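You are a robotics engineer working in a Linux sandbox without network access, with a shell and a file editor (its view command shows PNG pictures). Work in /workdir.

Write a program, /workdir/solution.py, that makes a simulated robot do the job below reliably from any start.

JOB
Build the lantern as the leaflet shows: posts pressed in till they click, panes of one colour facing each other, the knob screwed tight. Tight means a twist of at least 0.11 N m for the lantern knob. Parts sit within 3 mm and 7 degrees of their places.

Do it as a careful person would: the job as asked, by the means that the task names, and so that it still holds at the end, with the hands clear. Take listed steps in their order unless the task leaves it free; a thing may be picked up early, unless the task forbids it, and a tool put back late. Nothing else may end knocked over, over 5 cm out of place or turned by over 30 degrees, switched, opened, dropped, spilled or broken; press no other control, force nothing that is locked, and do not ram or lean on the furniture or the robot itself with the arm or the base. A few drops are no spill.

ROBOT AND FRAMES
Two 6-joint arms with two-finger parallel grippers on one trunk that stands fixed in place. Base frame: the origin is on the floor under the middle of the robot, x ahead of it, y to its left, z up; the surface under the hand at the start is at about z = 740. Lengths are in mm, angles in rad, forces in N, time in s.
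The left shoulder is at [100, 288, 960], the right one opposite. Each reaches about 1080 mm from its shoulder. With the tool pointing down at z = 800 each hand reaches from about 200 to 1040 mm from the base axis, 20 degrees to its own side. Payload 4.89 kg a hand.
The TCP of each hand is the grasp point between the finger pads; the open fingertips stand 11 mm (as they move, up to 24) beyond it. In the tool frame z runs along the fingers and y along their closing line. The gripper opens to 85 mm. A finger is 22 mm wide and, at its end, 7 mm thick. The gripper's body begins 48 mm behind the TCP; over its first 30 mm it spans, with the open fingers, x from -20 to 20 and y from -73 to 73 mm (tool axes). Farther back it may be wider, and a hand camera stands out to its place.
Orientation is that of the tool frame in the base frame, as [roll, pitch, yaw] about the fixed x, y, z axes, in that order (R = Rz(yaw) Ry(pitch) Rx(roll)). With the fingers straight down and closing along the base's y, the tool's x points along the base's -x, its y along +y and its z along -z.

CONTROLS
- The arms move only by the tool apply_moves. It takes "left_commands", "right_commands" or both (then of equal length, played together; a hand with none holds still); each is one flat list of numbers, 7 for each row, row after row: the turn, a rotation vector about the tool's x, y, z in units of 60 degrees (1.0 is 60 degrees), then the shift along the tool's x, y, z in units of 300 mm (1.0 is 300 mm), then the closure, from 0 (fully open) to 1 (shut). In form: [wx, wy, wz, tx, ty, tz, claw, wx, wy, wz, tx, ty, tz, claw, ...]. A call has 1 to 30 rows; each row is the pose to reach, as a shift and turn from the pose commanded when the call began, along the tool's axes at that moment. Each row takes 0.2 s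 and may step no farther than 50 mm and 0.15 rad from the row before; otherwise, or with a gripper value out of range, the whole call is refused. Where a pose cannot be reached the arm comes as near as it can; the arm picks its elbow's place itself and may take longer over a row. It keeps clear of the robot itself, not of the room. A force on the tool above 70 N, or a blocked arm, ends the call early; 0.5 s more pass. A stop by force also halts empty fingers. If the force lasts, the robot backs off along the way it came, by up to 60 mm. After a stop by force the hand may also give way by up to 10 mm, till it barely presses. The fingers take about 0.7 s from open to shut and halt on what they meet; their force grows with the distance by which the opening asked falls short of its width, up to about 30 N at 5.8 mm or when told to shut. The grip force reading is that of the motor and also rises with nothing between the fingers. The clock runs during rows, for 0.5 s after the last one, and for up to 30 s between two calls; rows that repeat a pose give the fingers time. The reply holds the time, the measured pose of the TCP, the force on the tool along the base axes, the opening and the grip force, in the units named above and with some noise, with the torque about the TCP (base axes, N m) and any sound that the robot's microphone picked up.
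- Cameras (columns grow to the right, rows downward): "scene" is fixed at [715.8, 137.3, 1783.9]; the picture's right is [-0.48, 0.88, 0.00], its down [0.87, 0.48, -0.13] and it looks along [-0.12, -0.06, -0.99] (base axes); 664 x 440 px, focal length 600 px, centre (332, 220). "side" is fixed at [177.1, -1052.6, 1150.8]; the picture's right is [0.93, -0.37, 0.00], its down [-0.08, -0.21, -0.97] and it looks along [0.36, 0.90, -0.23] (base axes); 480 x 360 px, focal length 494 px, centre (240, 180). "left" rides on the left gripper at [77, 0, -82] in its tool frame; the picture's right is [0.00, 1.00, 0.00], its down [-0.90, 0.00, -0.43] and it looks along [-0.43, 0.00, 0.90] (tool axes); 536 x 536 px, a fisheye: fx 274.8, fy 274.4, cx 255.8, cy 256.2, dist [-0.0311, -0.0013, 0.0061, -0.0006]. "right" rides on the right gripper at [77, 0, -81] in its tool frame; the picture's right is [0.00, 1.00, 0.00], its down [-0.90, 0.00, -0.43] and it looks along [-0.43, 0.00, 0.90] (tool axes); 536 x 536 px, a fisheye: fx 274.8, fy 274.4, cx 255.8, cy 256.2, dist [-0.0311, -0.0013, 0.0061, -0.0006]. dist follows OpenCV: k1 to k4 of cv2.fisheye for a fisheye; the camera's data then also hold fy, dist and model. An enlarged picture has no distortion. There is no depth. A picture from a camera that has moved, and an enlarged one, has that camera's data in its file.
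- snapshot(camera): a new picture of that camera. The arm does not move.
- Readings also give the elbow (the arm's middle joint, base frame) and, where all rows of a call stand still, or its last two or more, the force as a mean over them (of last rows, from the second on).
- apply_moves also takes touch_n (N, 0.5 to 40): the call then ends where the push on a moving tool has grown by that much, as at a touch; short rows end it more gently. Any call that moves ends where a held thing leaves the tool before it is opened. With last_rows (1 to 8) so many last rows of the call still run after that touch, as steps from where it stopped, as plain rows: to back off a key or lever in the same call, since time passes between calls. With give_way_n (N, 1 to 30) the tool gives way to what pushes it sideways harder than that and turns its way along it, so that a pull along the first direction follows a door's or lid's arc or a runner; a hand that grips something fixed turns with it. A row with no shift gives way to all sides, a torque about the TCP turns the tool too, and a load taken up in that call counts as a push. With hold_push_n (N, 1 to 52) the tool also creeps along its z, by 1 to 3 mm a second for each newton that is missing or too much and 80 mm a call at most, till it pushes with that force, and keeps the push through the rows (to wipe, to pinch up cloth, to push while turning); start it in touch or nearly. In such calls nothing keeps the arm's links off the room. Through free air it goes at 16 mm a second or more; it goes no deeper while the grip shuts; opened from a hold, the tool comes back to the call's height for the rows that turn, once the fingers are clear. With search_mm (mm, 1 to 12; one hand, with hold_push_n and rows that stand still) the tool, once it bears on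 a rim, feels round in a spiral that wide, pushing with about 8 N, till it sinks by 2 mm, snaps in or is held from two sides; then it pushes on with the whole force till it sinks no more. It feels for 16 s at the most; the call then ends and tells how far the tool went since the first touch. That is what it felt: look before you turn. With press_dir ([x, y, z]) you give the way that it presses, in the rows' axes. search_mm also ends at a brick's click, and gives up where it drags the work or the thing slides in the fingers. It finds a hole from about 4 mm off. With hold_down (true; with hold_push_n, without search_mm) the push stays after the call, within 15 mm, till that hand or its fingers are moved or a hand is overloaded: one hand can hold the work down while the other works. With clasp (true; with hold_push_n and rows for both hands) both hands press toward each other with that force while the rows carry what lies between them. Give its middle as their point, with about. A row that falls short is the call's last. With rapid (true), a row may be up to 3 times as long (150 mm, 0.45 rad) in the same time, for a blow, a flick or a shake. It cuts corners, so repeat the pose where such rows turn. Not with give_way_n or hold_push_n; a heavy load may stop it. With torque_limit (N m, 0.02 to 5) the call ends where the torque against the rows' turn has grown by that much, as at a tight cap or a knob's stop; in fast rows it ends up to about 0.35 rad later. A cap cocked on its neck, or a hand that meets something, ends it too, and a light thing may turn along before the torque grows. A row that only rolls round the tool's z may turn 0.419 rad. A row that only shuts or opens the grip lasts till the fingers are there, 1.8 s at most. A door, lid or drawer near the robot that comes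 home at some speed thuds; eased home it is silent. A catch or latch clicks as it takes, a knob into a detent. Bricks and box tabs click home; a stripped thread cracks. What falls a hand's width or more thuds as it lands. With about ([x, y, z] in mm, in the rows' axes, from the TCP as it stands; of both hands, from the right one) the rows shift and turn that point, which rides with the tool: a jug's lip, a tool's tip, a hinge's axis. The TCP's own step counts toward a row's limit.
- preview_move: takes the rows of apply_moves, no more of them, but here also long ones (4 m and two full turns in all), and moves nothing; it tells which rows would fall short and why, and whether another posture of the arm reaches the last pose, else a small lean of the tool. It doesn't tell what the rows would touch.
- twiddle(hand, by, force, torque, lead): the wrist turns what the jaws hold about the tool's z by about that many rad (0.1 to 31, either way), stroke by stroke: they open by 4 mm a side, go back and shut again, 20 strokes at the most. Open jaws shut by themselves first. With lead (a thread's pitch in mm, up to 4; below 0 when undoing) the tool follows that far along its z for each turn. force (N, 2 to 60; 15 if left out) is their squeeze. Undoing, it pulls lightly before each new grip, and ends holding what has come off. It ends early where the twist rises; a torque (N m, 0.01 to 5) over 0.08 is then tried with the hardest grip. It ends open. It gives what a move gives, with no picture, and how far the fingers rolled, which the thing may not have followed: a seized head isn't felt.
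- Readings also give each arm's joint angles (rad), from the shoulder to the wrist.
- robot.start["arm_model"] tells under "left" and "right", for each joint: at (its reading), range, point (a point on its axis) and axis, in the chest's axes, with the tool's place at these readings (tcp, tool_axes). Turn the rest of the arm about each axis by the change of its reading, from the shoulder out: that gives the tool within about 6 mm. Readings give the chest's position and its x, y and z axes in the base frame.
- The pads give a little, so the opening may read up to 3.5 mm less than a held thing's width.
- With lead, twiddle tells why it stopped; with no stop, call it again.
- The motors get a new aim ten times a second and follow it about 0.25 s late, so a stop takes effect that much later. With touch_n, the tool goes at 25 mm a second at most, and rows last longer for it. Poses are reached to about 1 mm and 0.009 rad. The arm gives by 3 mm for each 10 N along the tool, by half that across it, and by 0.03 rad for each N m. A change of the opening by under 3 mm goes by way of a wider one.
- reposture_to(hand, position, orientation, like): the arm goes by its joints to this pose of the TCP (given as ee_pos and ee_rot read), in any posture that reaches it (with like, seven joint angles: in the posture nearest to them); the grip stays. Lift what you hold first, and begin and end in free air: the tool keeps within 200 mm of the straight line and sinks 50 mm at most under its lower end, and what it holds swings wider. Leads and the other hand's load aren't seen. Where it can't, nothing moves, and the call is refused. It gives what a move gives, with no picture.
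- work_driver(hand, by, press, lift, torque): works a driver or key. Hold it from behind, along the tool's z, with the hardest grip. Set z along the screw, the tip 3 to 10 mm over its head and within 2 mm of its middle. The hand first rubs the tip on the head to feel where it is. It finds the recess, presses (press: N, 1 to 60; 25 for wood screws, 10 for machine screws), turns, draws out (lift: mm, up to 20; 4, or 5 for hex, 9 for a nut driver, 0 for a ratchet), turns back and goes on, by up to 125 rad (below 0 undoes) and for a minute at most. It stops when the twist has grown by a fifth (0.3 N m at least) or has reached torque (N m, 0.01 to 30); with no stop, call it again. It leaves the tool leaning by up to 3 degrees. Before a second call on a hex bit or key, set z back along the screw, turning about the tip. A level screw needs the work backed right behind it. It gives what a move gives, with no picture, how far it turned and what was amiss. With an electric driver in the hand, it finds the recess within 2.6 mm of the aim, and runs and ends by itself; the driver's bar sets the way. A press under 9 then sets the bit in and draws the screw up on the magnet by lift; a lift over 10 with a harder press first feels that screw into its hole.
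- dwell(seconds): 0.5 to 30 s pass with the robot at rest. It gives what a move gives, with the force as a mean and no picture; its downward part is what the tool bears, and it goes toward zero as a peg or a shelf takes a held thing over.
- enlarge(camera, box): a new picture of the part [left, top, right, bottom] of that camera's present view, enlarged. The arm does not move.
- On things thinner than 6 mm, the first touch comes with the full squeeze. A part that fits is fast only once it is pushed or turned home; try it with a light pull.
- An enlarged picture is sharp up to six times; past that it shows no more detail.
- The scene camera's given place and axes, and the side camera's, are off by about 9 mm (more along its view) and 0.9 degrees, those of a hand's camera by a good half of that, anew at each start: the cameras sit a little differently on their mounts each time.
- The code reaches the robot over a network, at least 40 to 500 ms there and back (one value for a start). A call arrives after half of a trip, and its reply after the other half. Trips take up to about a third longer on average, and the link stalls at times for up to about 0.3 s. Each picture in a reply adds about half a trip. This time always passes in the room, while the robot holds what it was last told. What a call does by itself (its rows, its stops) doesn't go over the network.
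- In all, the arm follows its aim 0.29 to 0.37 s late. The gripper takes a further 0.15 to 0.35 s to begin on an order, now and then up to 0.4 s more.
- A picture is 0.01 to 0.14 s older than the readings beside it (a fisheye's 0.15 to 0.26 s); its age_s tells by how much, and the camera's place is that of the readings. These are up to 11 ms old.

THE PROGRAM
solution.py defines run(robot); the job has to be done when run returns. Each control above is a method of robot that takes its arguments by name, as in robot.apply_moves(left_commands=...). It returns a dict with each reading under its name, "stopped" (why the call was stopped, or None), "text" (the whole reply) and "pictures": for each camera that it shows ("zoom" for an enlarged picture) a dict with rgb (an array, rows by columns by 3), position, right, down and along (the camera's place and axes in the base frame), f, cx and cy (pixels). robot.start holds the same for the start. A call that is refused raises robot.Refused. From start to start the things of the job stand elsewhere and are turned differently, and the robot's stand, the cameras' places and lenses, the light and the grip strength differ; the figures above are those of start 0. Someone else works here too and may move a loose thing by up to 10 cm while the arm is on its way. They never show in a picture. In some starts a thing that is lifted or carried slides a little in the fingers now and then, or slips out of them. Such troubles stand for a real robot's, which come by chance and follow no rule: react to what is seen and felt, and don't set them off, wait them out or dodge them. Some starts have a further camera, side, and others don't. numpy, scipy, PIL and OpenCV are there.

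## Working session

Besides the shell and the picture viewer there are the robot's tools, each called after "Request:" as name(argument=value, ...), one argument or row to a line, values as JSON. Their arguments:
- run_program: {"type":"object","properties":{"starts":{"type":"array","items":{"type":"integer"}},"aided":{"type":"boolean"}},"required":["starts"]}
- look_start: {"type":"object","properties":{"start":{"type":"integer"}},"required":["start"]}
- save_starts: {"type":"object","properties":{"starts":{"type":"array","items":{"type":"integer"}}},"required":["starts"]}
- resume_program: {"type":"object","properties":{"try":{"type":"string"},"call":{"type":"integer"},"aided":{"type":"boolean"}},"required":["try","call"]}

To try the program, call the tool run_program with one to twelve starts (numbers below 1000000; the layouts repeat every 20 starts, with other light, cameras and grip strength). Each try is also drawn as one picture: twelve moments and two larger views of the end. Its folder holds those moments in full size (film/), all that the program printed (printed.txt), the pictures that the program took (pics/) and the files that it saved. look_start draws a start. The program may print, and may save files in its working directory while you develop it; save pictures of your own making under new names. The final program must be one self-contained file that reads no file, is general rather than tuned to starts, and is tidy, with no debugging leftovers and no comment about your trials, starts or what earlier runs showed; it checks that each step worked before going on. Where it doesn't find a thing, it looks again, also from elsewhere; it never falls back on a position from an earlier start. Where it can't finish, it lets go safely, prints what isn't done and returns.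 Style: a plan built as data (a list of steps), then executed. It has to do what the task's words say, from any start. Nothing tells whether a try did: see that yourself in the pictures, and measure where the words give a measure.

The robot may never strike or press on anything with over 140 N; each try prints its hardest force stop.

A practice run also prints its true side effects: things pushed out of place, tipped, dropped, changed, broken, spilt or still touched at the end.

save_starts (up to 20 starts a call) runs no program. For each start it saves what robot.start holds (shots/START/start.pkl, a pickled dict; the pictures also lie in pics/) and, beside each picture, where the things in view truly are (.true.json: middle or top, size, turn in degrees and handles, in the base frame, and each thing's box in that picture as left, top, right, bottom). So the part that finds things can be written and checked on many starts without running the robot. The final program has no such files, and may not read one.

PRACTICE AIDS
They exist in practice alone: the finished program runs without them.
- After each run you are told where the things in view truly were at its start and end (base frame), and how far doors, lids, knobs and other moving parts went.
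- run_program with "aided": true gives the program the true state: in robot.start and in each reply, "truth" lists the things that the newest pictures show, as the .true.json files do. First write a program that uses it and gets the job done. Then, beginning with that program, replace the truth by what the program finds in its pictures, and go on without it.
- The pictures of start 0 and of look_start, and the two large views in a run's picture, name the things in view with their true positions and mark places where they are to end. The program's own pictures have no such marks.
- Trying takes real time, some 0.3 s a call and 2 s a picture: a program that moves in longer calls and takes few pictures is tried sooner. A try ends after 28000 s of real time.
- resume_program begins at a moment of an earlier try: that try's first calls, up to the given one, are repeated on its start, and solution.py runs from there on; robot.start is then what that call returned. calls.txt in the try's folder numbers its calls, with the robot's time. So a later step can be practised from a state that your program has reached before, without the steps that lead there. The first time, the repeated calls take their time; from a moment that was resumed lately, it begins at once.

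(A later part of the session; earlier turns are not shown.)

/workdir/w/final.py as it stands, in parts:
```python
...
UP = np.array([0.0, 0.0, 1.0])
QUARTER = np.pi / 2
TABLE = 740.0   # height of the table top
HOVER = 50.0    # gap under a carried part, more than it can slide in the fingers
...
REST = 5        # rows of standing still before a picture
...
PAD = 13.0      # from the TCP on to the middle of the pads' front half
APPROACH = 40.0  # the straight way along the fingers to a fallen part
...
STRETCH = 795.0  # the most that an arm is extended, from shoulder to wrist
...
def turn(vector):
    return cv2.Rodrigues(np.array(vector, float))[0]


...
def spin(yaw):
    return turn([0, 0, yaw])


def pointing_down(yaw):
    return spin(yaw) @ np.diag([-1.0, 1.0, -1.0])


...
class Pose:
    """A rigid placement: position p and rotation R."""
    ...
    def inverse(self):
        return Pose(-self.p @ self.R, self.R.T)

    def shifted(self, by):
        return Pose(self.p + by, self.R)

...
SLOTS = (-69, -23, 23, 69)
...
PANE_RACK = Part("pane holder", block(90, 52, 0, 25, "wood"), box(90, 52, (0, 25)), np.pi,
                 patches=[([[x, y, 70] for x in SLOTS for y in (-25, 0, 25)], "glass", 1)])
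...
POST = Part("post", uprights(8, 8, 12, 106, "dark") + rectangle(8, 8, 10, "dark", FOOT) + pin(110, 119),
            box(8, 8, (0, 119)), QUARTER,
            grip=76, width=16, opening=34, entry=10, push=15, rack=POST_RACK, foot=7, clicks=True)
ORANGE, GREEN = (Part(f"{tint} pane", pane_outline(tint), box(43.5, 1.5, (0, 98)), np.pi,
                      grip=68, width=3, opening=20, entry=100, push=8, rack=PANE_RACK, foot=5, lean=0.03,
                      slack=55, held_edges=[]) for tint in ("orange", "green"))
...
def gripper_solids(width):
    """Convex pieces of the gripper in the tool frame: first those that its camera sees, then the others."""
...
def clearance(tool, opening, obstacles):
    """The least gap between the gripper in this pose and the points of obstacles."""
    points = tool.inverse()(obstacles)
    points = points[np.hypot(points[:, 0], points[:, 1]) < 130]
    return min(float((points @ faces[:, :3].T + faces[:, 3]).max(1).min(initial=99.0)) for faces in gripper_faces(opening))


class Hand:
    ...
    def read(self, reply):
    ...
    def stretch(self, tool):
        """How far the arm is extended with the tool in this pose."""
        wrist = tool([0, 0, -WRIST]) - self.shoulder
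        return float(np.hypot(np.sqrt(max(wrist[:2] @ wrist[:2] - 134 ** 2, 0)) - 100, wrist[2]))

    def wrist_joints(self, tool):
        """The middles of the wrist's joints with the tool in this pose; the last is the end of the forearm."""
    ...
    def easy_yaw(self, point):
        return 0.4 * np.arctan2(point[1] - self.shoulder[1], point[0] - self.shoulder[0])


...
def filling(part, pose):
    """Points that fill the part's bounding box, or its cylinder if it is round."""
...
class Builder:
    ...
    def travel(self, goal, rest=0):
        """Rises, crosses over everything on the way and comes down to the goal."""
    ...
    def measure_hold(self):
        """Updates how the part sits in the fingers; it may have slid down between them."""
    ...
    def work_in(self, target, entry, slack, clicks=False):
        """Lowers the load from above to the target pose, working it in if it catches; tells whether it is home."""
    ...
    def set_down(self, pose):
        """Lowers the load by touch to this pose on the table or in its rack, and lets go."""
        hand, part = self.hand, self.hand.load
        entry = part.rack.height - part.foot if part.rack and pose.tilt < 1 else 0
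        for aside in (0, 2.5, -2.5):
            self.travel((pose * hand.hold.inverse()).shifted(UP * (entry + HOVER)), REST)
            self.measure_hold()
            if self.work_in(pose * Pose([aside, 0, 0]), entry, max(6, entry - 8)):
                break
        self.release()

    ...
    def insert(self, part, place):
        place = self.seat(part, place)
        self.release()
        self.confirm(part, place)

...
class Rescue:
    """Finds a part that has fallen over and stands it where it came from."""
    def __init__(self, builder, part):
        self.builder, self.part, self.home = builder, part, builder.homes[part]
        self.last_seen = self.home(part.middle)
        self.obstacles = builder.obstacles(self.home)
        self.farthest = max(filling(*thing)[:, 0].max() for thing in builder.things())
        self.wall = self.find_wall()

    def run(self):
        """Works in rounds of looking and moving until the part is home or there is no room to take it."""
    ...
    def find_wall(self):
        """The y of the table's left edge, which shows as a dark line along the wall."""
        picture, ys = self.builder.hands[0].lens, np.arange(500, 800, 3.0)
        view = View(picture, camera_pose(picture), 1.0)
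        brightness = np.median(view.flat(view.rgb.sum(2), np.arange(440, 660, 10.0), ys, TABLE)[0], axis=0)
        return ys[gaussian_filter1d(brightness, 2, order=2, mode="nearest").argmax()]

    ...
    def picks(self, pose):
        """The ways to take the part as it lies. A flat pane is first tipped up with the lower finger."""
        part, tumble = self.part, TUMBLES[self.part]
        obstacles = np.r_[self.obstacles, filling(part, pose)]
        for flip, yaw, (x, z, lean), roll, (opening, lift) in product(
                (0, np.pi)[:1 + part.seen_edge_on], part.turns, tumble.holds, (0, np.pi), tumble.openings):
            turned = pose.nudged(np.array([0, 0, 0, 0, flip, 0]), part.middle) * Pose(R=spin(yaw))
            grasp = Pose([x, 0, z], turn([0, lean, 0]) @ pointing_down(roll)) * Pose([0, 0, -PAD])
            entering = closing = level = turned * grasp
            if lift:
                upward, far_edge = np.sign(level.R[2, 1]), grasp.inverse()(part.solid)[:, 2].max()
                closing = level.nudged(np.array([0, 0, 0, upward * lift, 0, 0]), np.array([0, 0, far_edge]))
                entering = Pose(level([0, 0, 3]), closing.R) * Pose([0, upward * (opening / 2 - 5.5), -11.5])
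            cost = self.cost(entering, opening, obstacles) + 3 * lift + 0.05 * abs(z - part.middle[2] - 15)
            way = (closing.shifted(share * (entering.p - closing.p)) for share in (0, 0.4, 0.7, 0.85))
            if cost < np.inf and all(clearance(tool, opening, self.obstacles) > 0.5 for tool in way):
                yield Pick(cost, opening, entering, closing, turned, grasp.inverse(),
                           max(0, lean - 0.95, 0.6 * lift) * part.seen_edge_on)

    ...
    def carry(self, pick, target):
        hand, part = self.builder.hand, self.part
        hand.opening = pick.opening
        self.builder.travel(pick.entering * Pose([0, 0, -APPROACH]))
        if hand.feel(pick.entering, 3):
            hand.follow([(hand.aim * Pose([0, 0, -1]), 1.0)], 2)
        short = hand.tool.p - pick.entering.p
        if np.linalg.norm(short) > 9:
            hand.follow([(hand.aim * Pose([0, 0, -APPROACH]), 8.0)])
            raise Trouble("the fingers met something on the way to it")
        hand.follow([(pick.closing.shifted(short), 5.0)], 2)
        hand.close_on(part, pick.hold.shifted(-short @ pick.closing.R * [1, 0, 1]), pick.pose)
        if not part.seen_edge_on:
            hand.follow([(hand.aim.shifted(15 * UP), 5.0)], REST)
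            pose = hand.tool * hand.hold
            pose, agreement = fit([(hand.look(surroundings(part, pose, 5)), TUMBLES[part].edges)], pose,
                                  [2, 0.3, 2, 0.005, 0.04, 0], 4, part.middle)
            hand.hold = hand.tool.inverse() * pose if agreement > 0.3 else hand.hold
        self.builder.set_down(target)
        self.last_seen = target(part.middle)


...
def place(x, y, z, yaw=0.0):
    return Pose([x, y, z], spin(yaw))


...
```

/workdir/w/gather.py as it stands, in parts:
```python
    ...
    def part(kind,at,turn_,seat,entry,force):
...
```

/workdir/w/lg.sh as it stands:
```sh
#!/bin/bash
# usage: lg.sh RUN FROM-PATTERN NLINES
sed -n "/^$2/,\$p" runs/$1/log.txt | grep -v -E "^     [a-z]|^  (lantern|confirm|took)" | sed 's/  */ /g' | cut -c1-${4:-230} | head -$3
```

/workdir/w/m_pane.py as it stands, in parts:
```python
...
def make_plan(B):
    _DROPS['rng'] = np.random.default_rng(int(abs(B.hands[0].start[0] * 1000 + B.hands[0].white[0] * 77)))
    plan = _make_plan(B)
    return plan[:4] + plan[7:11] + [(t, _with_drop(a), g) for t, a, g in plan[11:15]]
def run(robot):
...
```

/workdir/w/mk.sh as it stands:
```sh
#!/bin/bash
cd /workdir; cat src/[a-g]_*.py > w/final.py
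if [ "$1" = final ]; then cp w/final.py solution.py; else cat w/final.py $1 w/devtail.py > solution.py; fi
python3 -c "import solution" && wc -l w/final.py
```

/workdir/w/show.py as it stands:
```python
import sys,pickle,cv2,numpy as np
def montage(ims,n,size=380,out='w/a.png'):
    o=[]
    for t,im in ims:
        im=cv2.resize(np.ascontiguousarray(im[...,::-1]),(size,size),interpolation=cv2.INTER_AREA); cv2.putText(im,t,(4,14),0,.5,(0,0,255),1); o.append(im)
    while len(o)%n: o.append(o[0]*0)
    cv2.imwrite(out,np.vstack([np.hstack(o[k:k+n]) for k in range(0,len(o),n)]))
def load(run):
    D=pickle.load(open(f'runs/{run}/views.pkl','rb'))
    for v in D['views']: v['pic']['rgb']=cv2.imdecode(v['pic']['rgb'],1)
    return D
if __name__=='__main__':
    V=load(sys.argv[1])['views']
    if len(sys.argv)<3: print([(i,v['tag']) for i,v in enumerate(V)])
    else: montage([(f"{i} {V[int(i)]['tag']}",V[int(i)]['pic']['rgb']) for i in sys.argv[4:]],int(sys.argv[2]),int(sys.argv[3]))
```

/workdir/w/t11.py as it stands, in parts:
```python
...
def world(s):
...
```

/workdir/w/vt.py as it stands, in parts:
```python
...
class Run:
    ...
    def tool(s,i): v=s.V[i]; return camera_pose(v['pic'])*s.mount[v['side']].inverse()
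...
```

```bash
cd /workdir && cat w/bench.py; cat > w/t12.py <<'EOF'
src=open('w/t11.py').read().split('def panes')[0]; exec(src)
from collections import Counter
def why(r,tool,opening,obstacles):
    hand, before = r.builder.hand, tool * Pose([0, 0, -APPROACH])
    lean, twist, joints = np.pi - tool.tilt, abs(tool.yaw - hand.easy_yaw(tool.p)), hand.wrist_joints(before)
    pitch = np.arcsin((joints[0, 2] - joints[1, 2]) / 100.001)
    o=[]
    if lean>1.1: return ['lean']
    if abs(pitch)>1: o+=['pitch']
    if twist>2.3: o+=['twist']
    if hand.stretch(before.shifted(100*UP))>STRETCH: o+=['stretch%.0f'%hand.stretch(before.shifted(100*UP))]
    if joints[:, 1].max() > r.wall - 72: o+=['wall']
    if not 250 < joints[0, 0] < max(r.farthest, tool.p[0]) + 80: o+=['x%.0f'%joints[0,0]]
    j=hand.wrist_joints(tool)[1:]
    for n,v in (('room',clearance(tool, opening, obstacles)),('before',clearance(before, opening, obstacles)),('joint',np.linalg.norm(obstacles - j[:, None], axis=2).min() - 75),('jfloor',j[:,2].min()-TABLE-75),('floor',min(tool(solid)[:, 2].min() for solids in gripper_solids(opening) for solid in solids) - TABLE + 4)):
        if v<.5: o+=[f'{n}{v:.0f}']
    return o
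for s,k,others,a in ((0,2,(1,3),.54),(1,2,(0,1,3),.51)):
    B=world(s); B.hand=B.hands[0]; rack=B.racks[PANE_RACK]
    B.built=[(POST,place(x,y,16)) for x in(-48,48) for y in(-48,48)]
    slot=lambda k:rack*Pose([SLOTS[k],0,5],spin(QUARTER))
    pose=rack*Pose([SLOTS[k],0,22.5],turn([0,a,0])@spin(QUARTER))
    B.sightings[ORANGE]=[slot(j) for j in others]; B.homes[ORANGE]=slot(k); r=Rescue(B,ORANGE)
    print(s,r.farthest,r.wall)
    ob=np.r_[r.obstacles,filling(ORANGE,pose)]
    for yaw in (0,np.pi):
        for x,z,lean in ((42,35,.65),(42,35,.8),(42,55,.8),(0,88,0)):
            for roll in (0,np.pi):
                t=pose*Pose(R=spin(yaw))*Pose([x,0,z],turn([0,lean,0])@pointing_down(roll))*Pose([0,0,-PAD])
                print('  ',yaw>0,x,z,lean,roll>0,t.p.round(),why(r,t,12,ob))
EOF
cat src/[a-g]_*.py > w/final.py; python3 w/t12.py
```

```text
import sys,pickle,glob,time
sys.path.insert(0,'w')
exec(open('w/final.py').read())
from show import load,montage
def mkview(v):
    view=View(v['pic'],Pose(*v['camera']),v['white']); tool=Pose(*v['tool'])
    return view.without([tool(s) for s in gripper_solids(v['width'])[0]])
def truth(V):
    T=[]
    for v in V:
        T+=[t for t in v['truth'] if not any(u['name']==t['name'] and apart(u['centre'],t['centre'])<5 for u in T)]
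    return T
def draw(view,edges,pose,img=None,col=(255,0,255)):
    img=view.lens['rgb'].copy() if img is None else img
    pts,spots,_,st=match(view,edges,view.camera.inverse()*pose,1.0)
    for u in view.project(pose(pts)): cv2.circle(img,tuple((u*16).astype(int)),12,col,-1,cv2.LINE_AA,4)
    return img
0 772.6689351029597 659.0
   False 42 35 0.65 False [702. 378. 801.] ['wall']
   False 42 35 0.65 True [702. 378. 801.] ['wall']
   False 42 35 0.8 False [701. 380. 800.] ['wall']
   False 42 35 0.8 True [701. 380. 800.] ['wall']
   False 42 55 0.8 False [711. 382. 817.] ['wall', 'room-4']
   False 42 55 0.8 True [711. 382. 817.] ['wall', 'room-4']
   False 0 88 0 False [742. 336. 849.] ['x883', 'room-2']
   False 0 88 0 True [742. 336. 849.] ['x883', 'room-2']
   True 42 35 0.65 False [725. 281. 801.] ['x877']
   True 42 35 0.65 True [725. 281. 801.] ['x877']
   True 42 35 0.8 False [725. 280. 800.] ['x870']
   True 42 35 0.8 True [725. 280. 800.] ['x870']
   True 42 55 0.8 False [735. 282. 817.] ['x880', 'room-4']
   True 42 55 0.8 True [735. 282. 817.] ['x880', 'room-4']
   True 0 88 0 False [742. 336. 849.] ['x883', 'room-2']
   True 0 88 0 True [742. 336. 849.] ['x883', 'room-2']
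1 834.9766444427627 701.0
   False 42 35 0.65 False [668. 417. 802.] ['wall']
   False 42 35 0.65 True [668. 417. 802.] ['wall']
   False 42 35 0.8 False [667. 419. 801.] ['wall']
   False 42 35 0.8 True [667. 419. 801.] ['wall']
   False 42 55 0.8 False [677. 416. 818.] ['wall', 'room-2']
   False 42 55 0.8 True [677. 416. 818.] ['wall', 'room-2']
   False 0 88 0 False [682. 362. 851.] ['room-2']
   False 0 88 0 True [682. 362. 851.] ['room-2']
   True 42 35 0.65 False [644. 320. 802.] []
   True 42 35 0.65 True [644. 320. 802.] ['before-1']
   True 42 35 0.8 False [643. 319. 801.] []
   True 42 35 0.8 True [643. 319. 801.] []
   True 42 55 0.8 False [652. 317. 818.] ['room-2']
   True 42 55 0.8 True [652. 317. 818.] ['room-2', 'before-3']
   True 0 88 0 False [682. 362. 851.] ['room-2']
   True 0 88 0 True [682. 362. 851.] ['room-2']
```

```bash
cd /workdir && w/lg.sh 026_start4 "slide in the first orange" 32 | cut -c1-170 | tail -27;  grep -A8 "carry #338" runs/026_start7/log.txt | cut -c1-260
```

```text
 search r70 v46 | q0.71 [527. 184. 762.] t84 true([-1. 1. 1.] t96) | q0.35 [555. 203. 814.] t16 true([-29. -18. -51.] t96)
 rack q0.46 [622.7 262.5 740.0 y36.9] true(-0.7 +0.5 +0.0 y+0.1 t0)
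 carry #152 cost 6.0 open 32 tip 0.62 at [33. 0. 62.] tool [509.9 229.0 778.7 y25.4] lean 0.97 -> [561.3 229.5 770.3 y126.9] tilt 0.62 tool [560.4 230.6 847.5 y-53.1]
 #160 295.4 apply_moves [560.6, 231.7, 875.9] F [-0.2, -0.3, 1.9] w 2.9 ['touch']
 wiggled to [560.3 231.6 875.6]
 #163 304.0 apply_moves [560.1, 231.9, 875.6] F [-0.4, -0.6, 1.2] w 2.9 ['touch']
 wiggled to [560.4 231.2 875.5]
 #166 312.6 apply_moves [560.4, 231.3, 875.6] F [0.7, -1.4, 1.6] w 2.9 ['touch']
 lowered False [-0.5 0.5 31.3] true(+19.7 -26.5 +4.7 y+0.1 t139)
 #171 322.9 apply_moves [559.5, 232.0, 875.8] F [-0.6, 0.3, 0.9] w 2.9 ['touch']
 wiggled to [559.5 231.8 875.4]
 #174 331.5 apply_moves [559.5, 232.0, 875.4] F [1.3, -0.5, 2.3] w 2.9 ['touch']
 wiggled to [559.5 231.7 875.3]
 #177 340.0 apply_moves [559.2, 231.7, 875.4] F [1.0, -0.7, 3.0] w 2.9 ['touch']
 lowered False [-0.7 -0.4 31.7] true(+20.0 -28.1 +5.3 y+0.1 t139)
 #182 350.2 apply_moves [561.7, 228.7, 877.4] F [-0.1, 0.8, 0.5] w 2.9 ['touch']
 wiggled to [562.4 229.6 877.1]
 #185 358.7 apply_moves [562.0, 229.2, 877.3] F [-0.1, -0.1, 2.9] w 2.9 ['touch']
 wiggled to [561.9 229.3 876.9]
 #188 367.3 apply_moves [561.4, 229.3, 876.9] F [0.8, 0.4, 2.7] w 2.9 ['touch']
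 lowered False [ 1. 0.2 31.1] true(+20.5 -25.9 +6.2 y+0.1 t138)
 #190 369.8 apply_moves [562.6, 229.2, 889.6] F [0.5, 0.2, 0.2] w 19.9 ['heard: thud']
 search r70 v52 | q0.24 [584. 140. 808.] t11 true([ 25. -49. -53.] t79)
 search r170 v55 | q0.81 [610. 91. 754.] t79 true([-1. -0. 1.] t79) | q0.43 [594. 118. 803.] t17 true([ 15. -27. -48.] t79) | q0.25 [626. 65. 753.] t92 true([-17. 26. 2.]
 search r70 v58 | q0.80 [610. 91. 754.] t79 true([-1. -0. 1.] t79) | q0.31 [591. 125. 761.] t101 true([ 18. -34. -6.] t79) | q0.29 [583. 80. 803.] t15 true([ 26. 11. -48.
 rack q0.45 [625.0 256.8 740.0 y39.4] true(-0.0 +0.2 +0.0 y-0.4 t0)
 rescue over # 221
    carry #338 cost 11.3 open 32 tip 0.36 at [42. -0. 32.] tool [501.0 300.8 780.7 y-125.9] lean 0.95 -> [515.3 233.3 760.3 y100.2] tilt 0.36 tool [509.3 266.3 816.8 y-79.8]
      #339 567.3 apply_moves [483.1, 308.8, 930.9] F [0.2, -0.1, -0.4] w 32.0 ['left hand out of reach, approached as far as the arm can: row 24 (row 24: the arm would meet the rob']
!! standing up the green pane: the left hand fell short of its path
    search r70 v96 | q0.65 [503. 249. 765.] t89 true([-0.  0.  1.] t90) | q0.27 [463. 241. 772.] t7 true([40.  8. -6.] t90) | q0.20 [545. 257. 765.] t90 true([-42.  -8.   1.] t90)
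    rack q0.41 [539.3 229.8 740.0 y10.2] true(+0.7 +0.2 +0.0 y-0.2 t0)
    carry #357 cost 11.2 open 32 tip 0.36 at [42. -0. 32.] tool [501.1 300.7 781.0 y-125.8] lean 0.95 -> [515.3 233.6 760.3 y100.2] tilt 0.36 tool [509.3 266.7 816.8 y-79.8]
      #358 601.5 apply_moves [481.7, 307.0, 932.3] F [0.9, -0.6, 0.8] w 32.0 ['left hand out of reach, approached as far as the arm can: row 24 (row 24: the arm would meet the rob']
!! standing up the green pane: the left hand fell short of its path
    search r70 v102 | q0.67 [503. 249. 765.] t90 true([ 0. -0.  1.] t90) | q0.26 [475. 244. 765.] t90 true([28.  5.  1.] t90) | q0.23 [506. 220. 814.] t15 true([ -3.  29. -48.] t90)
```

```bash
cd /workdir && grep -h -A12 "carry" runs/025*/log.txt | grep -E "carry|lowered|rescue over" | grep -A2 -E "tip 0\.[1-9]" | sed 's/  */ /g' | cut -c1-190 | head -30; ls runs/026_start4/pics | head -5;  ls runs/026_start4/pics | wc -l; sed -n 158,170p runs/026_start4/calls.txt | cut -c1-150
```

```text
000_left.json
000_left.png
000_right.json
000_right.png
000_scene.json
640
158 291.5 s apply_moves
159 292.5 s apply_moves
160 295.4 s apply_moves
161 296.8 s apply_moves
162 302.8 s apply_moves
163 304.0 s apply_moves
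164 305.4 s apply_moves
165 311.3 s apply_moves
166 312.6 s apply_moves
167 313.7 s apply_moves
168 317.9 s apply_moves
169 318.9 s apply_moves
170 321.5 s apply_moves
```

```bash
cd /workdir && cat > solution.py <<'EOF'
import numpy as np, cv2
def run(robot):
    s=robot.start
    print(s['left_ee_pos'],s['left_ee_rot'],s['left_wrist_force'],[ (t['name'],t['centre'],t['tilt'],t['yaw'],t['foot_top_z']) for t in s.get('truth',[]) if 'pane' in t['name']])
    ims=[]
    p=robot.snapshot(camera='left')['pictures']['left']; ims.append(p['rgb'])
    for cam in ('scene','side'):
        try:
            p=robot.snapshot(camera=cam)['pictures'][cam]
        except robot.Refused: continue
        d=np.array([575,215,800])-np.array(p['position']); z=d@p['along']
        u=p['cx']+p['f']*(d@p['right'])/z; v=p['cy']+p['f']*(d@p['down'])/z; h=130*p['f']/z
        ims.append(robot.enlarge(camera=cam,box=[int(u-h),int(v-h),int(u+h),int(v+h)])['pictures']['zoom']['rgb'])
    cv2.imwrite('m.png',np.hstack([cv2.resize(i[...,::-1].copy(),(520,520)) for i in ims]))
EOF
```

```text
(no output)
```

Request:
resume_program(
  try="026_start4",
  call=163,
  aided=true,
)

```text
start 4: the program ran to its end; ended at 305 s after 5 calls; force stops 0; side effects: lantern pane is still touched; picture: runs/027_start4/film.png
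truly, at the start (base frame, mm): lantern base middle [690.0, -14.0, 755.0], turned 24.0 degrees; candle dish middle [462.0, 166.0, 748.0], turned -145.0 degrees; beeswax candle middle [445.0, -170.0, 769.0], turned 143.0 degrees; orange pane middle [566.0, 220.0, 794.0], turned -53.0 degrees; orange pane middle [640.0, 276.0, 794.0], turned -53.0 degrees; green pane middle [603.0, 248.0, 794.0], turned -53.0 degrees; green pane middle [677.0, 303.0, 794.0], turned -53.0 degrees; lantern frame middle [719.0, -234.0, 746.0], turned 85.0 degrees; lantern hood middle [561.0, -196.0, 769.0], turned 53.0 degrees; lantern post middle [549.0, 125.0, 806.0], turned -90.0 degrees; lantern post middle [595.0, 125.0, 806.0], turned -90.0 degrees; lantern post middle [641.0, 125.0, 806.0], turned -90.0 degrees; lantern post middle [687.0, 125.0, 806.0], turned -90.0 degrees; lantern knob middle [466.0, 50.0, 754.0], turned -153.0 degrees; pane holder middle [621.0, 262.0, 752.0], turned 37.0 degrees; carousel vane middle [584.0, -423.0, 763.0], turned 90.0 degrees
truly, at the end (base frame, mm): lantern base middle [690.0, -14.0, 755.0], turned 24.0 degrees; candle dish middle [462.0, 166.0, 748.0], turned -145.0 degrees; beeswax candle middle [445.0, -170.0, 769.0], turned 143.0 degrees; orange pane middle [582.0, 204.0, 829.0], turned -53.0 degrees; orange pane middle [641.0, 276.0, 794.0], turned -53.0 degrees; green pane middle [604.0, 248.0, 794.0], turned -53.0 degrees; green pane middle [677.0, 304.0, 794.0], turned -53.0 degrees; lantern frame middle [719.0, -234.0, 746.0], turned 85.0 degrees; lantern hood middle [561.0, -196.0, 769.0], turned 53.0 degrees; lantern post middle [753.0, -39.0, 816.0], turned -66.0 degrees; lantern post middle [714.0, 49.0, 816.0], turned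 -66.0 degrees; lantern post middle [665.0, -78.0, 816.0], turned -66.0 degrees; lantern post middle [626.0, 10.0, 816.0], turned -156.0 degrees; lantern knob middle [466.0, 50.0, 754.0], turned -153.0 degrees; pane holder middle [622.0, 262.0, 752.0], turned 37.0 degrees; post holder middle [618.0, 123.0, 748.0], turned 0.0 degrees
[560.1, 232.0, 875.6] [3.135, 0.96, 2.211] [0.1, 0.0, 0.9] [('orange pane', [582.0, 204.0, 829.0], 139, -53.0, [764.0, 895.0]), ('orange pane', [641.0, 276.0, 794.0], 0, -53.0, [745.0, 843.0]), ('green pane', [604.0, 248.0, 794.0], 0, -53.0, [745.0, 843.0]), ('green pane', [677.0, 304.0, 794.0], 0, -53.0, [745.0, 843.0]), ('pane holder', [622.0, 262.0, 752.0], 0, 37.0, [740.0, 765.0])]
```

View /workdir/runs/027_start4/m.png

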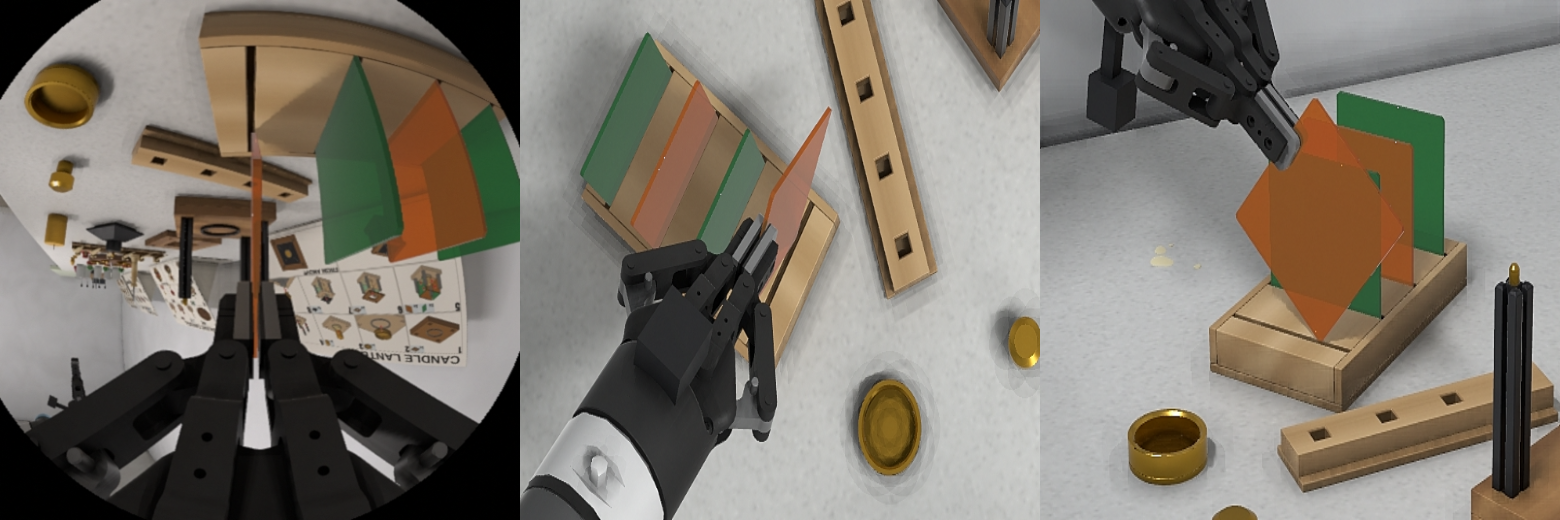

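```bash
cd /workdir && python3 - <<'EOF'
import sys; sys.path.insert(0,'w'); from ed import *
sub('e','''        for aside in (0, 2.5, -2.5):
            self.travel((pose * hand.hold.inverse()).shifted(UP * (entry + HOVER)), REST)
            self.measure_hold()
            if self.work_in(pose * Pose([aside, 0, 0]), entry, max(6, entry - 8)):''','''        for aside in (0, 1.5, -1.5, 3, -3):
            self.travel((pose * hand.hold.inverse()).shifted(UP * (entry + HOVER)), REST)
            self.measure_hold()
            if self.work_in(pose * Pose([0, aside, 0]), entry, max(6, entry - 8)):''')
sub('f','''        self.wall = self.find_wall()
''','''        self.wall = self.find_wall()
        self.tried = []  # turns of the tool with which it was taken or not reached
''')
sub('f','''            way = (closing.shifted(share * (entering.p - closing.p)) for share in (0, 0.4, 0.7, 0.85))
            if cost < np.inf and all(clearance(tool, opening, self.obstacles) > 0.5 for tool in way):
''','''            cost += 5 * sum(np.trace(other.T @ entering.R) > 2.9 for other in self.tried)
            way = [(closing.shifted(share * (entering.p - closing.p)), opening) for share in (0, 0.4, 0.7, 0.85)]
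            if cost < np.inf and all(clearance(*each, self.obstacles) > 0.5 for each in [*way, (closing, part.width)]):
''')
sub('f','''        hand.opening = pick.opening
''','''        hand.opening = pick.opening
        self.tried.append(pick.entering.R)
''')
EOF
sed -i 's/return plan\[:4\] + plan\[7:11\] +/return plan[:4] + plan[5:11] +/' w/m_pane.py; w/mk.sh w/m_pane.py; time python3 w/t11.py panes
```

```text
1518 w/final.py
 0 y  13  9.4/0.36s   drag0   11.0/0.00  10.6/0.36s  8.2/0.62s   drag0     drag2    8.5/0.36s   drag4    4.2/0.00   659.0
 1 y -14  9.5/0.00  10.0/0.00   9.9/0.00  10.8/0.36s 10.5/0.36s 11.1/0.62s   drag0    8.2/0.36s   drag1    4.3/0.00   701.0
 2 y  16  9.4/0.36s  9.9/0.00   9.3/0.00  10.6/0.36s  8.2/0.62s 12.0/0.62s   drag3    8.4/0.36s   drag4    4.2/0.00   671.0
 3 y  36  9.5/0.36s   drag0    8.9/0.00   7.0/0.62s  8.3/0.62s 11.1/0.62s   drag2    8.1/0.36s   drag3    4.1/0.00   710.0
 4 y  37  9.7/0.36s   drag0    9.3/0.00   7.5/0.62s 10.3/0.36s 11.8/0.62s   drag2    7.8/0.36s   drag3    4.1/0.00   623.0
 5 y   0 10.0/0.36s 11.7/0.00   9.3/0.00   8.0/0.62s  8.4/0.62s 12.5/0.62s   drag2    9.6/0.62s   drag3    4.3/0.00   653.0
 7 y  10  9.9/0.36s 10.0/0.00   9.5/0.00   7.9/0.62s  8.3/0.62s 12.3/0.62s 11.5/0.62s  9.4/0.62s   drag3    4.3/0.00   617.0
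 6 y   3  9.5/0.36s 11.8/0.00   9.4/0.00  10.6/0.36s 10.2/0.36s   drag0     drag2     drag1     drag2    4.3/0.00   614.0
 9 y   4  9.9/0.36s  9.9/0.00   9.6/0.00  10.7/0.36s 10.1/0.36s   drag0   11.5/0.62s   drag2     drag2    4.3/0.00   659.0
 8 y   5  9.6/0.36s  9.9/0.00   9.2/0.00  10.5/0.36s 10.2/0.36s 12.1/0.62s   drag2     drag1     drag2    4.3/0.00   671.0
11 y  23  9.5/0.36s   drag0    9.8/0.00  10.7/0.36s 10.2/0.36s 10.9/0.62s   drag2    8.9/0.62s   drag3    4.2/0.00   656.0
10 y -12  9.6/0.36s  9.8/0.00   9.2/0.00  10.5/0.36s 10.2/0.36s 11.9/0.62s   drag0    8.7/0.36s   drag1    4.3/0.00   566.0
13 y  25  9.6/0.36s  9.9/0.00   9.9/0.00  10.8/0.36s 10.3/0.36s 11.0/0.62s 13.0/0.62s  8.1/0.36s   drag4    4.2/0.00   614.0
12 y -19  9.5/0.36s  9.8/0.00   9.1/0.00  10.4/0.36s 10.2/0.36s 11.8/0.62s   drag1    9.3/0.62s   drag2    4.3/0.00   560.0
15 y   7  9.7/0.36s  9.9/0.00   9.2/0.00   8.0/0.62s 10.1/0.36s 12.4/0.62s   drag2    9.6/0.62s   drag3    4.3/0.00   662.0
14 y  12  9.3/0.36s 10.0/0.00   9.6/0.00   8.8/0.62s 10.2/0.36s 12.5/0.62s   drag3    9.9/0.62s   drag3    4.2/0.00   560.0
17 y  18  9.9/0.36s   drag0   11.2/0.00   8.9/0.62s 10.3/0.36s   drag0     drag0    8.3/0.36s   drag2    4.2/0.00   569.0
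16 y  11  9.4/0.36s 12.5/0.00   9.4/0.00  10.6/0.36s 10.2/0.36s 12.0/0.62s   drag1    8.4/0.36s   drag2    4.3/0.00   611.0
19 y  -8  9.7/0.36s 11.3/0.00  11.2/0.00  10.6/0.36s 10.1/0.36s 12.1/0.62s   drag1     drag2     drag2    4.4/0.00   611.0
18 y  22  9.6/0.36s 10.0/0.00   9.6/0.00   8.7/0.62s 10.4/0.36s 12.1/0.62s 11.6/0.62s 10.0/0.62s   drag4    4.2/0.00   560.0
real	3m36.217s
user	7m1.778s
sys	0m1.519s
```

Request:
run_program(
  starts=[1,3,4,6,8,9],
  aided=true,
)

```text
start 1: the program ran to its end; ended at 906 s after 421 calls; force stops 0; side effects: none; picture: runs/028_start1/film.png
truly, at the start (base frame, mm): lantern base middle [598.0, 111.0, 755.0], turned 77.0 degrees; candle dish middle [741.0, 114.0, 748.0], turned 38.0 degrees; beeswax candle middle [466.0, 155.0, 769.0], turned -125.0 degrees; orange pane middle [545.0, 396.0, 794.0], turned -104.0 degrees; orange pane middle [634.0, 374.0, 794.0], turned -104.0 degrees; green pane middle [589.0, 385.0, 794.0], turned -104.0 degrees; green pane middle [679.0, 363.0, 794.0], turned -104.0 degrees; lantern frame middle [751.0, -125.0, 746.0], turned 69.0 degrees; lantern hood middle [496.0, -81.0, 769.0], turned -120.0 degrees; lantern post middle [508.0, 257.0, 806.0], turned -99.0 degrees; lantern post middle [554.0, 250.0, 806.0], turned -99.0 degrees; lantern post middle [599.0, 242.0, 806.0], turned -99.0 degrees; lantern post middle [645.0, 235.0, 806.0], turned -99.0 degrees; lantern knob middle [486.0, -216.0, 754.0], turned -50.0 degrees; pane holder middle [612.0, 380.0, 752.0], turned -14.0 degrees; post holder middle [577.0, 246.0, 748.0], turned -9.0 degrees
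truly, at the end (base frame, mm): lantern base middle [598.0, 110.0, 755.0], turned 77.0 degrees; candle dish middle [598.0, 110.0, 774.0], turned 25.0 degrees; beeswax candle middle [598.0, 111.0, 799.0], turned -117.0 degrees; orange pane middle [551.0, 121.0, 815.0], turned -103.0 degrees; orange pane middle [645.0, 99.0, 815.0], turned -102.0 degrees; green pane middle [587.0, 63.0, 815.0], turned 167.0 degrees; green pane middle [609.0, 157.0, 815.0], turned 167.0 degrees; lantern frame middle [751.0, -125.0, 746.0], turned 69.0 degrees; lantern hood middle [496.0, -81.0, 769.0], turned -120.0 degrees; lantern post middle [635.0, 53.0, 816.0], turned -103.0 degrees; lantern post middle [656.0, 147.0, 816.0], turned -103.0 degrees; lantern post middle [541.0, 74.0, 816.0], turned -103.0 degrees; lantern post middle [562.0, 168.0, 816.0], turned -103.0 degrees; lantern knob middle [486.0, -216.0, 754.0], turned -50.0 degrees; carousel vane middle [538.0, -323.0, 763.0], turned 90.0 degrees; carousel vane middle [586.0, -323.0, 763.0], turned 90.0 degrees
slide in the first orange pane: the orange pane slipped out of the fingers
slide in the second orange pane, facing it: the orange pane slipped out of the fingers
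slide in the first green pane: the green pane slipped out of the fingers
slide in the second green pane, facing it: the green pane slipped out of the fingers

start 3: the program ran to its end; ended at 1262 s after 684 calls; force stops 0; side effects: none; picture: runs/028_start3/film.png
truly, at the start (base frame, mm): lantern base middle [729.0, 74.0, 755.0], turned 25.0 degrees; candle dish middle [564.0, 122.0, 748.0], turned -12.0 degrees; beeswax candle middle [484.0, 169.0, 769.0], turned 112.0 degrees; orange pane middle [597.0, 326.0, 794.0], turned -54.0 degrees; orange pane middle [672.0, 380.0, 794.0], turned -54.0 degrees; green pane middle [634.0, 353.0, 794.0], turned -54.0 degrees; green pane middle [709.0, 406.0, 794.0], turned -54.0 degrees; lantern frame middle [669.0, -185.0, 746.0], turned 98.0 degrees; lantern hood middle [496.0, -24.0, 769.0], turned -15.0 degrees; lantern post middle [599.0, 234.0, 806.0], turned -90.0 degrees; lantern post middle [645.0, 234.0, 806.0], turned -90.0 degrees; lantern post middle [691.0, 234.0, 806.0], turned -90.0 degrees; lantern post middle [737.0, 234.0, 806.0], turned -90.0 degrees; lantern knob middle [497.0, -178.0, 754.0], turned 142.0 degrees; pane holder middle [653.0, 366.0, 752.0], turned 36.0 degrees; carousel vane middle [538.0, -323.0, 763.0], turned 90.0 degrees
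truly, at the end (base frame, mm): lantern base middle [729.0, 75.0, 755.0], turned 26.0 degrees; candle dish middle [729.0, 74.0, 774.0], turned 33.0 degrees; beeswax candle middle [729.0, 75.0, 799.0], turned 157.0 degrees; orange pane middle [772.0, 95.0, 815.0], turned -64.0 degrees; orange pane middle [686.0, 53.0, 815.0], turned -65.0 degrees; green pane middle [749.0, 32.0, 815.0], turned 26.0 degrees; green pane middle [578.0, 335.0, 760.0], turned -143.0 degrees; lantern frame middle [669.0, -185.0, 746.0], turned 98.0 degrees; lantern hood middle [496.0, -24.0, 769.0], turned -15.0 degrees; lantern post middle [793.0, 52.0, 816.0], turned -65.0 degrees; lantern post middle [752.0, 139.0, 816.0], turned -64.0 degrees; lantern post middle [706.0, 11.0, 816.0], turned -64.0 degrees; lantern post middle [665.0, 97.0, 816.0], turned -64.0 degrees; lantern knob middle [497.0, -178.0, 754.0], turned 142.0 degrees; carousel vane middle [538.0, -323.0, 763.0], turned 90.0 degrees; carousel vane middle [586.0, -323.0, 763.0], turned 90.0 degrees
slide in the first orange pane: the orange pane slipped out of the fingers
slide in the second orange pane, facing it: the orange pane slipped out of the fingers
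slide in the first green pane: the green pane slipped out of the fingers
slide in the second green pane, facing it: the green pane slipped out of the fingers
standing up the green pane: the fingers did not close on the green pane
standing up the green pane: the fingers met something on the way to it
standing up the green pane: the fingers met something on the way to it
slide in the second green pane, facing it: the green pane is not in sight
slide in the second green pane, facing it: the green pane is not in sight
FAILED slide in the second green pane, facing it

start 4: the program ran to its end; ended at 849 s after 514 calls; force stops 0; side effects: none; picture: runs/028_start4/film.png
truly, at the start (base frame, mm): lantern base middle [690.0, -14.0, 755.0], turned 24.0 degrees; candle dish middle [462.0, 166.0, 748.0], turned -145.0 degrees; beeswax candle middle [445.0, -170.0, 769.0], turned 143.0 degrees; orange pane middle [566.0, 220.0, 794.0], turned -53.0 degrees; orange pane middle [640.0, 276.0, 794.0], turned -53.0 degrees; green pane middle [603.0, 248.0, 794.0], turned -53.0 degrees; green pane middle [677.0, 303.0, 794.0], turned -53.0 degrees; lantern frame middle [719.0, -234.0, 746.0], turned 85.0 degrees; lantern hood middle [561.0, -196.0, 769.0], turned 53.0 degrees; lantern post middle [549.0, 125.0, 806.0], turned -90.0 degrees; lantern post middle [595.0, 125.0, 806.0], turned -90.0 degrees; lantern post middle [641.0, 125.0, 806.0], turned -90.0 degrees; lantern post middle [687.0, 125.0, 806.0], turned -90.0 degrees; lantern knob middle [466.0, 50.0, 754.0], turned -153.0 degrees; pane holder middle [621.0, 262.0, 752.0], turned 37.0 degrees; carousel vane middle [584.0, -423.0, 763.0], turned 90.0 degrees
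truly, at the end (base frame, mm): lantern base middle [687.0, -18.0, 755.0], turned 23.0 degrees; candle dish middle [687.0, -18.0, 774.0], turned -143.0 degrees; beeswax candle middle [687.0, -19.0, 799.0], turned 147.0 degrees; orange pane middle [731.0, 1.0, 815.0], turned -67.0 degrees; orange pane middle [663.0, 290.0, 805.0], turned -53.0 degrees; green pane middle [605.0, 249.0, 794.0], turned -53.0 degrees; green pane middle [680.0, 306.0, 794.0], turned -53.0 degrees; lantern frame middle [719.0, -234.0, 746.0], turned 85.0 degrees; lantern hood middle [561.0, -196.0, 769.0], turned 53.0 degrees; lantern post middle [750.0, -43.0, 816.0], turned -67.0 degrees; lantern post middle [712.0, 45.0, 816.0], turned -67.0 degrees; lantern post middle [662.0, -81.0, 816.0], turned -67.0 degrees; lantern post middle [623.0, 7.0, 816.0], turned -156.0 degrees; lantern knob middle [466.0, 50.0, 754.0], turned -153.0 degrees; carousel vane middle [488.0, -423.0, 763.0], turned 90.0 degrees; carousel vane middle [536.0, -423.0, 763.0], turned 90.0 degrees
slide in the first orange pane: the orange pane slipped out of the fingers
slide in the second orange pane, facing it: the orange pane slipped out of the fingers
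slide in the second orange pane, facing it: the orange pane is not in sight
slide in the second orange pane, facing it: the orange pane is not in sight
FAILED slide in the second orange pane, facing it

start 6: the program ran to its end; ended at 769 s after 514 calls; force stops 0; side effects: none; picture: runs/028_start6/film.png
truly, at the start (base frame, mm): lantern base middle [654.0, -55.0, 755.0], turned -177.0 degrees; candle dish middle [595.0, -212.0, 748.0], turned -81.0 degrees; beeswax candle middle [380.0, 206.0, 769.0], turned -133.0 degrees; orange pane middle [515.0, 229.0, 794.0], turned -87.0 degrees; orange pane middle [607.0, 234.0, 794.0], turned -87.0 degrees; green pane middle [561.0, 232.0, 794.0], turned -87.0 degrees; green pane middle [652.0, 237.0, 794.0], turned -87.0 degrees; lantern frame middle [496.0, -28.0, 746.0], turned -172.0 degrees; lantern hood middle [455.0, -202.0, 769.0], turned 118.0 degrees; lantern post middle [403.0, 108.0, 806.0], turned -80.0 degrees; lantern post middle [448.0, 116.0, 806.0], turned -80.0 degrees; lantern post middle [494.0, 123.0, 806.0], turned -80.0 degrees; lantern post middle [539.0, 131.0, 806.0], turned -80.0 degrees; lantern knob middle [341.0, -281.0, 754.0], turned -68.0 degrees; pane holder middle [584.0, 233.0, 752.0], turned 3.0 degrees; post holder middle [471.0, 119.0, 748.0], turned 10.0 degrees
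truly, at the end (base frame, mm): lantern base middle [653.0, -55.0, 755.0], turned -177.0 degrees; candle dish middle [652.0, -55.0, 774.0], turned -76.0 degrees; beeswax candle middle [652.0, -55.0, 799.0], turned -149.0 degrees; orange pane middle [701.0, -52.0, 815.0], turned -87.0 degrees; orange pane middle [635.0, 239.0, 809.0], turned -87.0 degrees; green pane middle [562.0, 232.0, 794.0], turned -87.0 degrees; green pane middle [655.0, 237.0, 794.0], turned -87.0 degrees; lantern frame middle [496.0, -28.0, 746.0], turned -172.0 degrees; lantern hood middle [455.0, -202.0, 769.0], turned 118.0 degrees; lantern post middle [703.0, -101.0, 816.0], turned -87.0 degrees; lantern post middle [698.0, -5.0, 816.0], turned -87.0 degrees; lantern post middle [607.0, -105.0, 816.0], turned -87.0 degrees; lantern post middle [603.0, -10.0, 816.0], turned -177.0 degrees; lantern knob middle [341.0, -281.0, 754.0], turned -68.0 degrees; carousel vane middle [486.0, -423.0, 763.0], turned 90.0 degrees; carousel vane middle [438.0, -423.0, 763.0], turned 90.0 degrees
slide in the first orange pane: the orange pane slipped out of the fingers
slide in the second orange pane, facing it: the orange pane slipped out of the fingers
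slide in the second orange pane, facing it: the orange pane is not in sight
slide in the second orange pane, facing it: the orange pane is not in sight
FAILED slide in the second orange pane, facing it

start 8: the program ran to its end; ended at 1395 s after 640 calls; force stops 0; side effects: none; picture: runs/028_start8/film.png
truly, at the start (base frame, mm): lantern base middle [633.0, 23.0, 755.0], turned 103.0 degrees; candle dish middle [590.0, -157.0, 748.0], turned 99.0 degrees; beeswax candle middle [767.0, 122.0, 769.0], turned 135.0 degrees; orange pane middle [527.0, 274.0, 794.0], turned -85.0 degrees; orange pane middle [619.0, 282.0, 794.0], turned -85.0 degrees; green pane middle [573.0, 278.0, 794.0], turned -85.0 degrees; green pane middle [665.0, 286.0, 794.0], turned -85.0 degrees; lantern frame middle [730.0, -187.0, 746.0], turned 147.0 degrees; lantern hood middle [487.0, -43.0, 769.0], turned -12.0 degrees; lantern post middle [556.0, 175.0, 806.0], turned -99.0 degrees; lantern post middle [601.0, 168.0, 806.0], turned -99.0 degrees; lantern post middle [647.0, 161.0, 806.0], turned -99.0 degrees; lantern post middle [692.0, 154.0, 806.0], turned -99.0 degrees; lantern knob middle [467.0, -247.0, 754.0], turned 10.0 degrees; pane holder middle [596.0, 280.0, 752.0], turned 5.0 degrees; carousel vane middle [538.0, -373.0, 763.0], turned 90.0 degrees
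truly, at the end (base frame, mm): lantern base middle [631.0, 21.0, 755.0], turned 103.0 degrees; candle dish middle [631.0, 21.0, 774.0], turned 91.0 degrees; beeswax candle middle [631.0, 21.0, 799.0], turned 134.0 degrees; orange pane middle [477.0, 378.0, 741.0], turned -90.0 degrees; orange pane middle [678.0, 32.0, 815.0], turned -78.0 degrees; green pane middle [475.0, 210.0, 813.0], turned 88.0 degrees; green pane middle [385.0, 211.0, 793.0], turned 91.0 degrees; lantern frame middle [730.0, -187.0, 746.0], turned 147.0 degrees; lantern hood middle [487.0, -43.0, 769.0], turned -12.0 degrees; lantern post middle [688.0, -15.0, 816.0], turned -78.0 degrees; lantern post middle [667.0, 79.0, 816.0], turned -168.0 degrees; lantern post middle [594.0, -36.0, 816.0], turned -78.0 degrees; lantern post middle [573.0, 58.0, 816.0], turned -77.0 degrees; lantern knob middle [467.0, -247.0, 754.0], turned 10.0 degrees; carousel vane middle [538.0, -373.0, 763.0], turned 90.0 degrees; carousel vane middle [586.0, -373.0, 763.0], turned 90.0 degrees
slide in the first orange pane: the orange pane slipped out of the fingers
slide in the second orange pane, facing it: the orange pane slipped out of the fingers
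slide in the second orange pane, facing it: the orange pane is not in sight
slide in the second orange pane, facing it: the orange pane is not in sight
FAILED slide in the second orange pane, facing it

start 9: the program ran to its end; ended at 1383 s after 781 calls; force stops 0; side effects: none; picture: runs/028_start9/film.png
truly, at the start (base frame, mm): lantern base middle [511.0, 41.0, 755.0], turned -81.0 degrees; candle dish middle [693.0, 220.0, 748.0], turned 28.0 degrees; beeswax candle middle [454.0, -193.0, 769.0], turned 118.0 degrees; orange pane middle [421.0, 316.0, 794.0], turned -86.0 degrees; orange pane middle [513.0, 322.0, 794.0], turned -86.0 degrees; green pane middle [467.0, 319.0, 794.0], turned -86.0 degrees; green pane middle [559.0, 325.0, 794.0], turned -86.0 degrees; lantern frame middle [603.0, -191.0, 746.0], turned 119.0 degrees; lantern hood middle [665.0, 109.0, 769.0], turned -75.0 degrees; lantern post middle [373.0, 157.0, 806.0], turned -88.0 degrees; lantern post middle [419.0, 158.0, 806.0], turned -88.0 degrees; lantern post middle [465.0, 159.0, 806.0], turned -88.0 degrees; lantern post middle [511.0, 161.0, 806.0], turned -88.0 degrees; lantern knob middle [682.0, 13.0, 754.0], turned -74.0 degrees; pane holder middle [490.0, 321.0, 752.0], turned 4.0 degrees; post holder middle [442.0, 159.0, 748.0], turned 2.0 degrees
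truly, at the end (base frame, mm): lantern base middle [515.0, 40.0, 755.0], turned -81.0 degrees; candle dish middle [514.0, 40.0, 774.0], turned -3.0 degrees; beeswax candle middle [514.0, 40.0, 799.0], turned 108.0 degrees; orange pane middle [467.0, 32.0, 815.0], turned -81.0 degrees; orange pane middle [562.0, 47.0, 815.0], turned -81.0 degrees; green pane middle [449.0, 199.0, 753.0], turned 0.0 degrees; green pane middle [522.0, -8.0, 815.0], turned 9.0 degrees; lantern frame middle [603.0, -191.0, 746.0], turned 119.0 degrees; lantern hood middle [665.0, 109.0, 769.0], turned -75.0 degrees; lantern post middle [569.0, 0.0, 816.0], turned -81.0 degrees; lantern post middle [554.0, 94.0, 816.0], turned -171.0 degrees; lantern post middle [475.0, -15.0, 816.0], turned -81.0 degrees; lantern post middle [460.0, 80.0, 816.0], turned -81.0 degrees; lantern knob middle [682.0, 13.0, 754.0], turned -74.0 degrees; carousel vane middle [486.0, -373.0, 763.0], turned 90.0 degrees; carousel vane middle [438.0, -373.0, 763.0], turned 90.0 degrees
slide in the first orange pane: the orange pane slipped out of the fingers
slide in the second orange pane, facing it: the orange pane slipped out of the fingers
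slide in the first green pane: the green pane slipped out of the fingers
slide in the second green pane, facing it: the green pane is not in sight
slide in the second green pane, facing it: the green pane is not in sight
slide in the second green pane, facing it: the green pane is not in sight
FAILED slide in the second green pane, facing it
```

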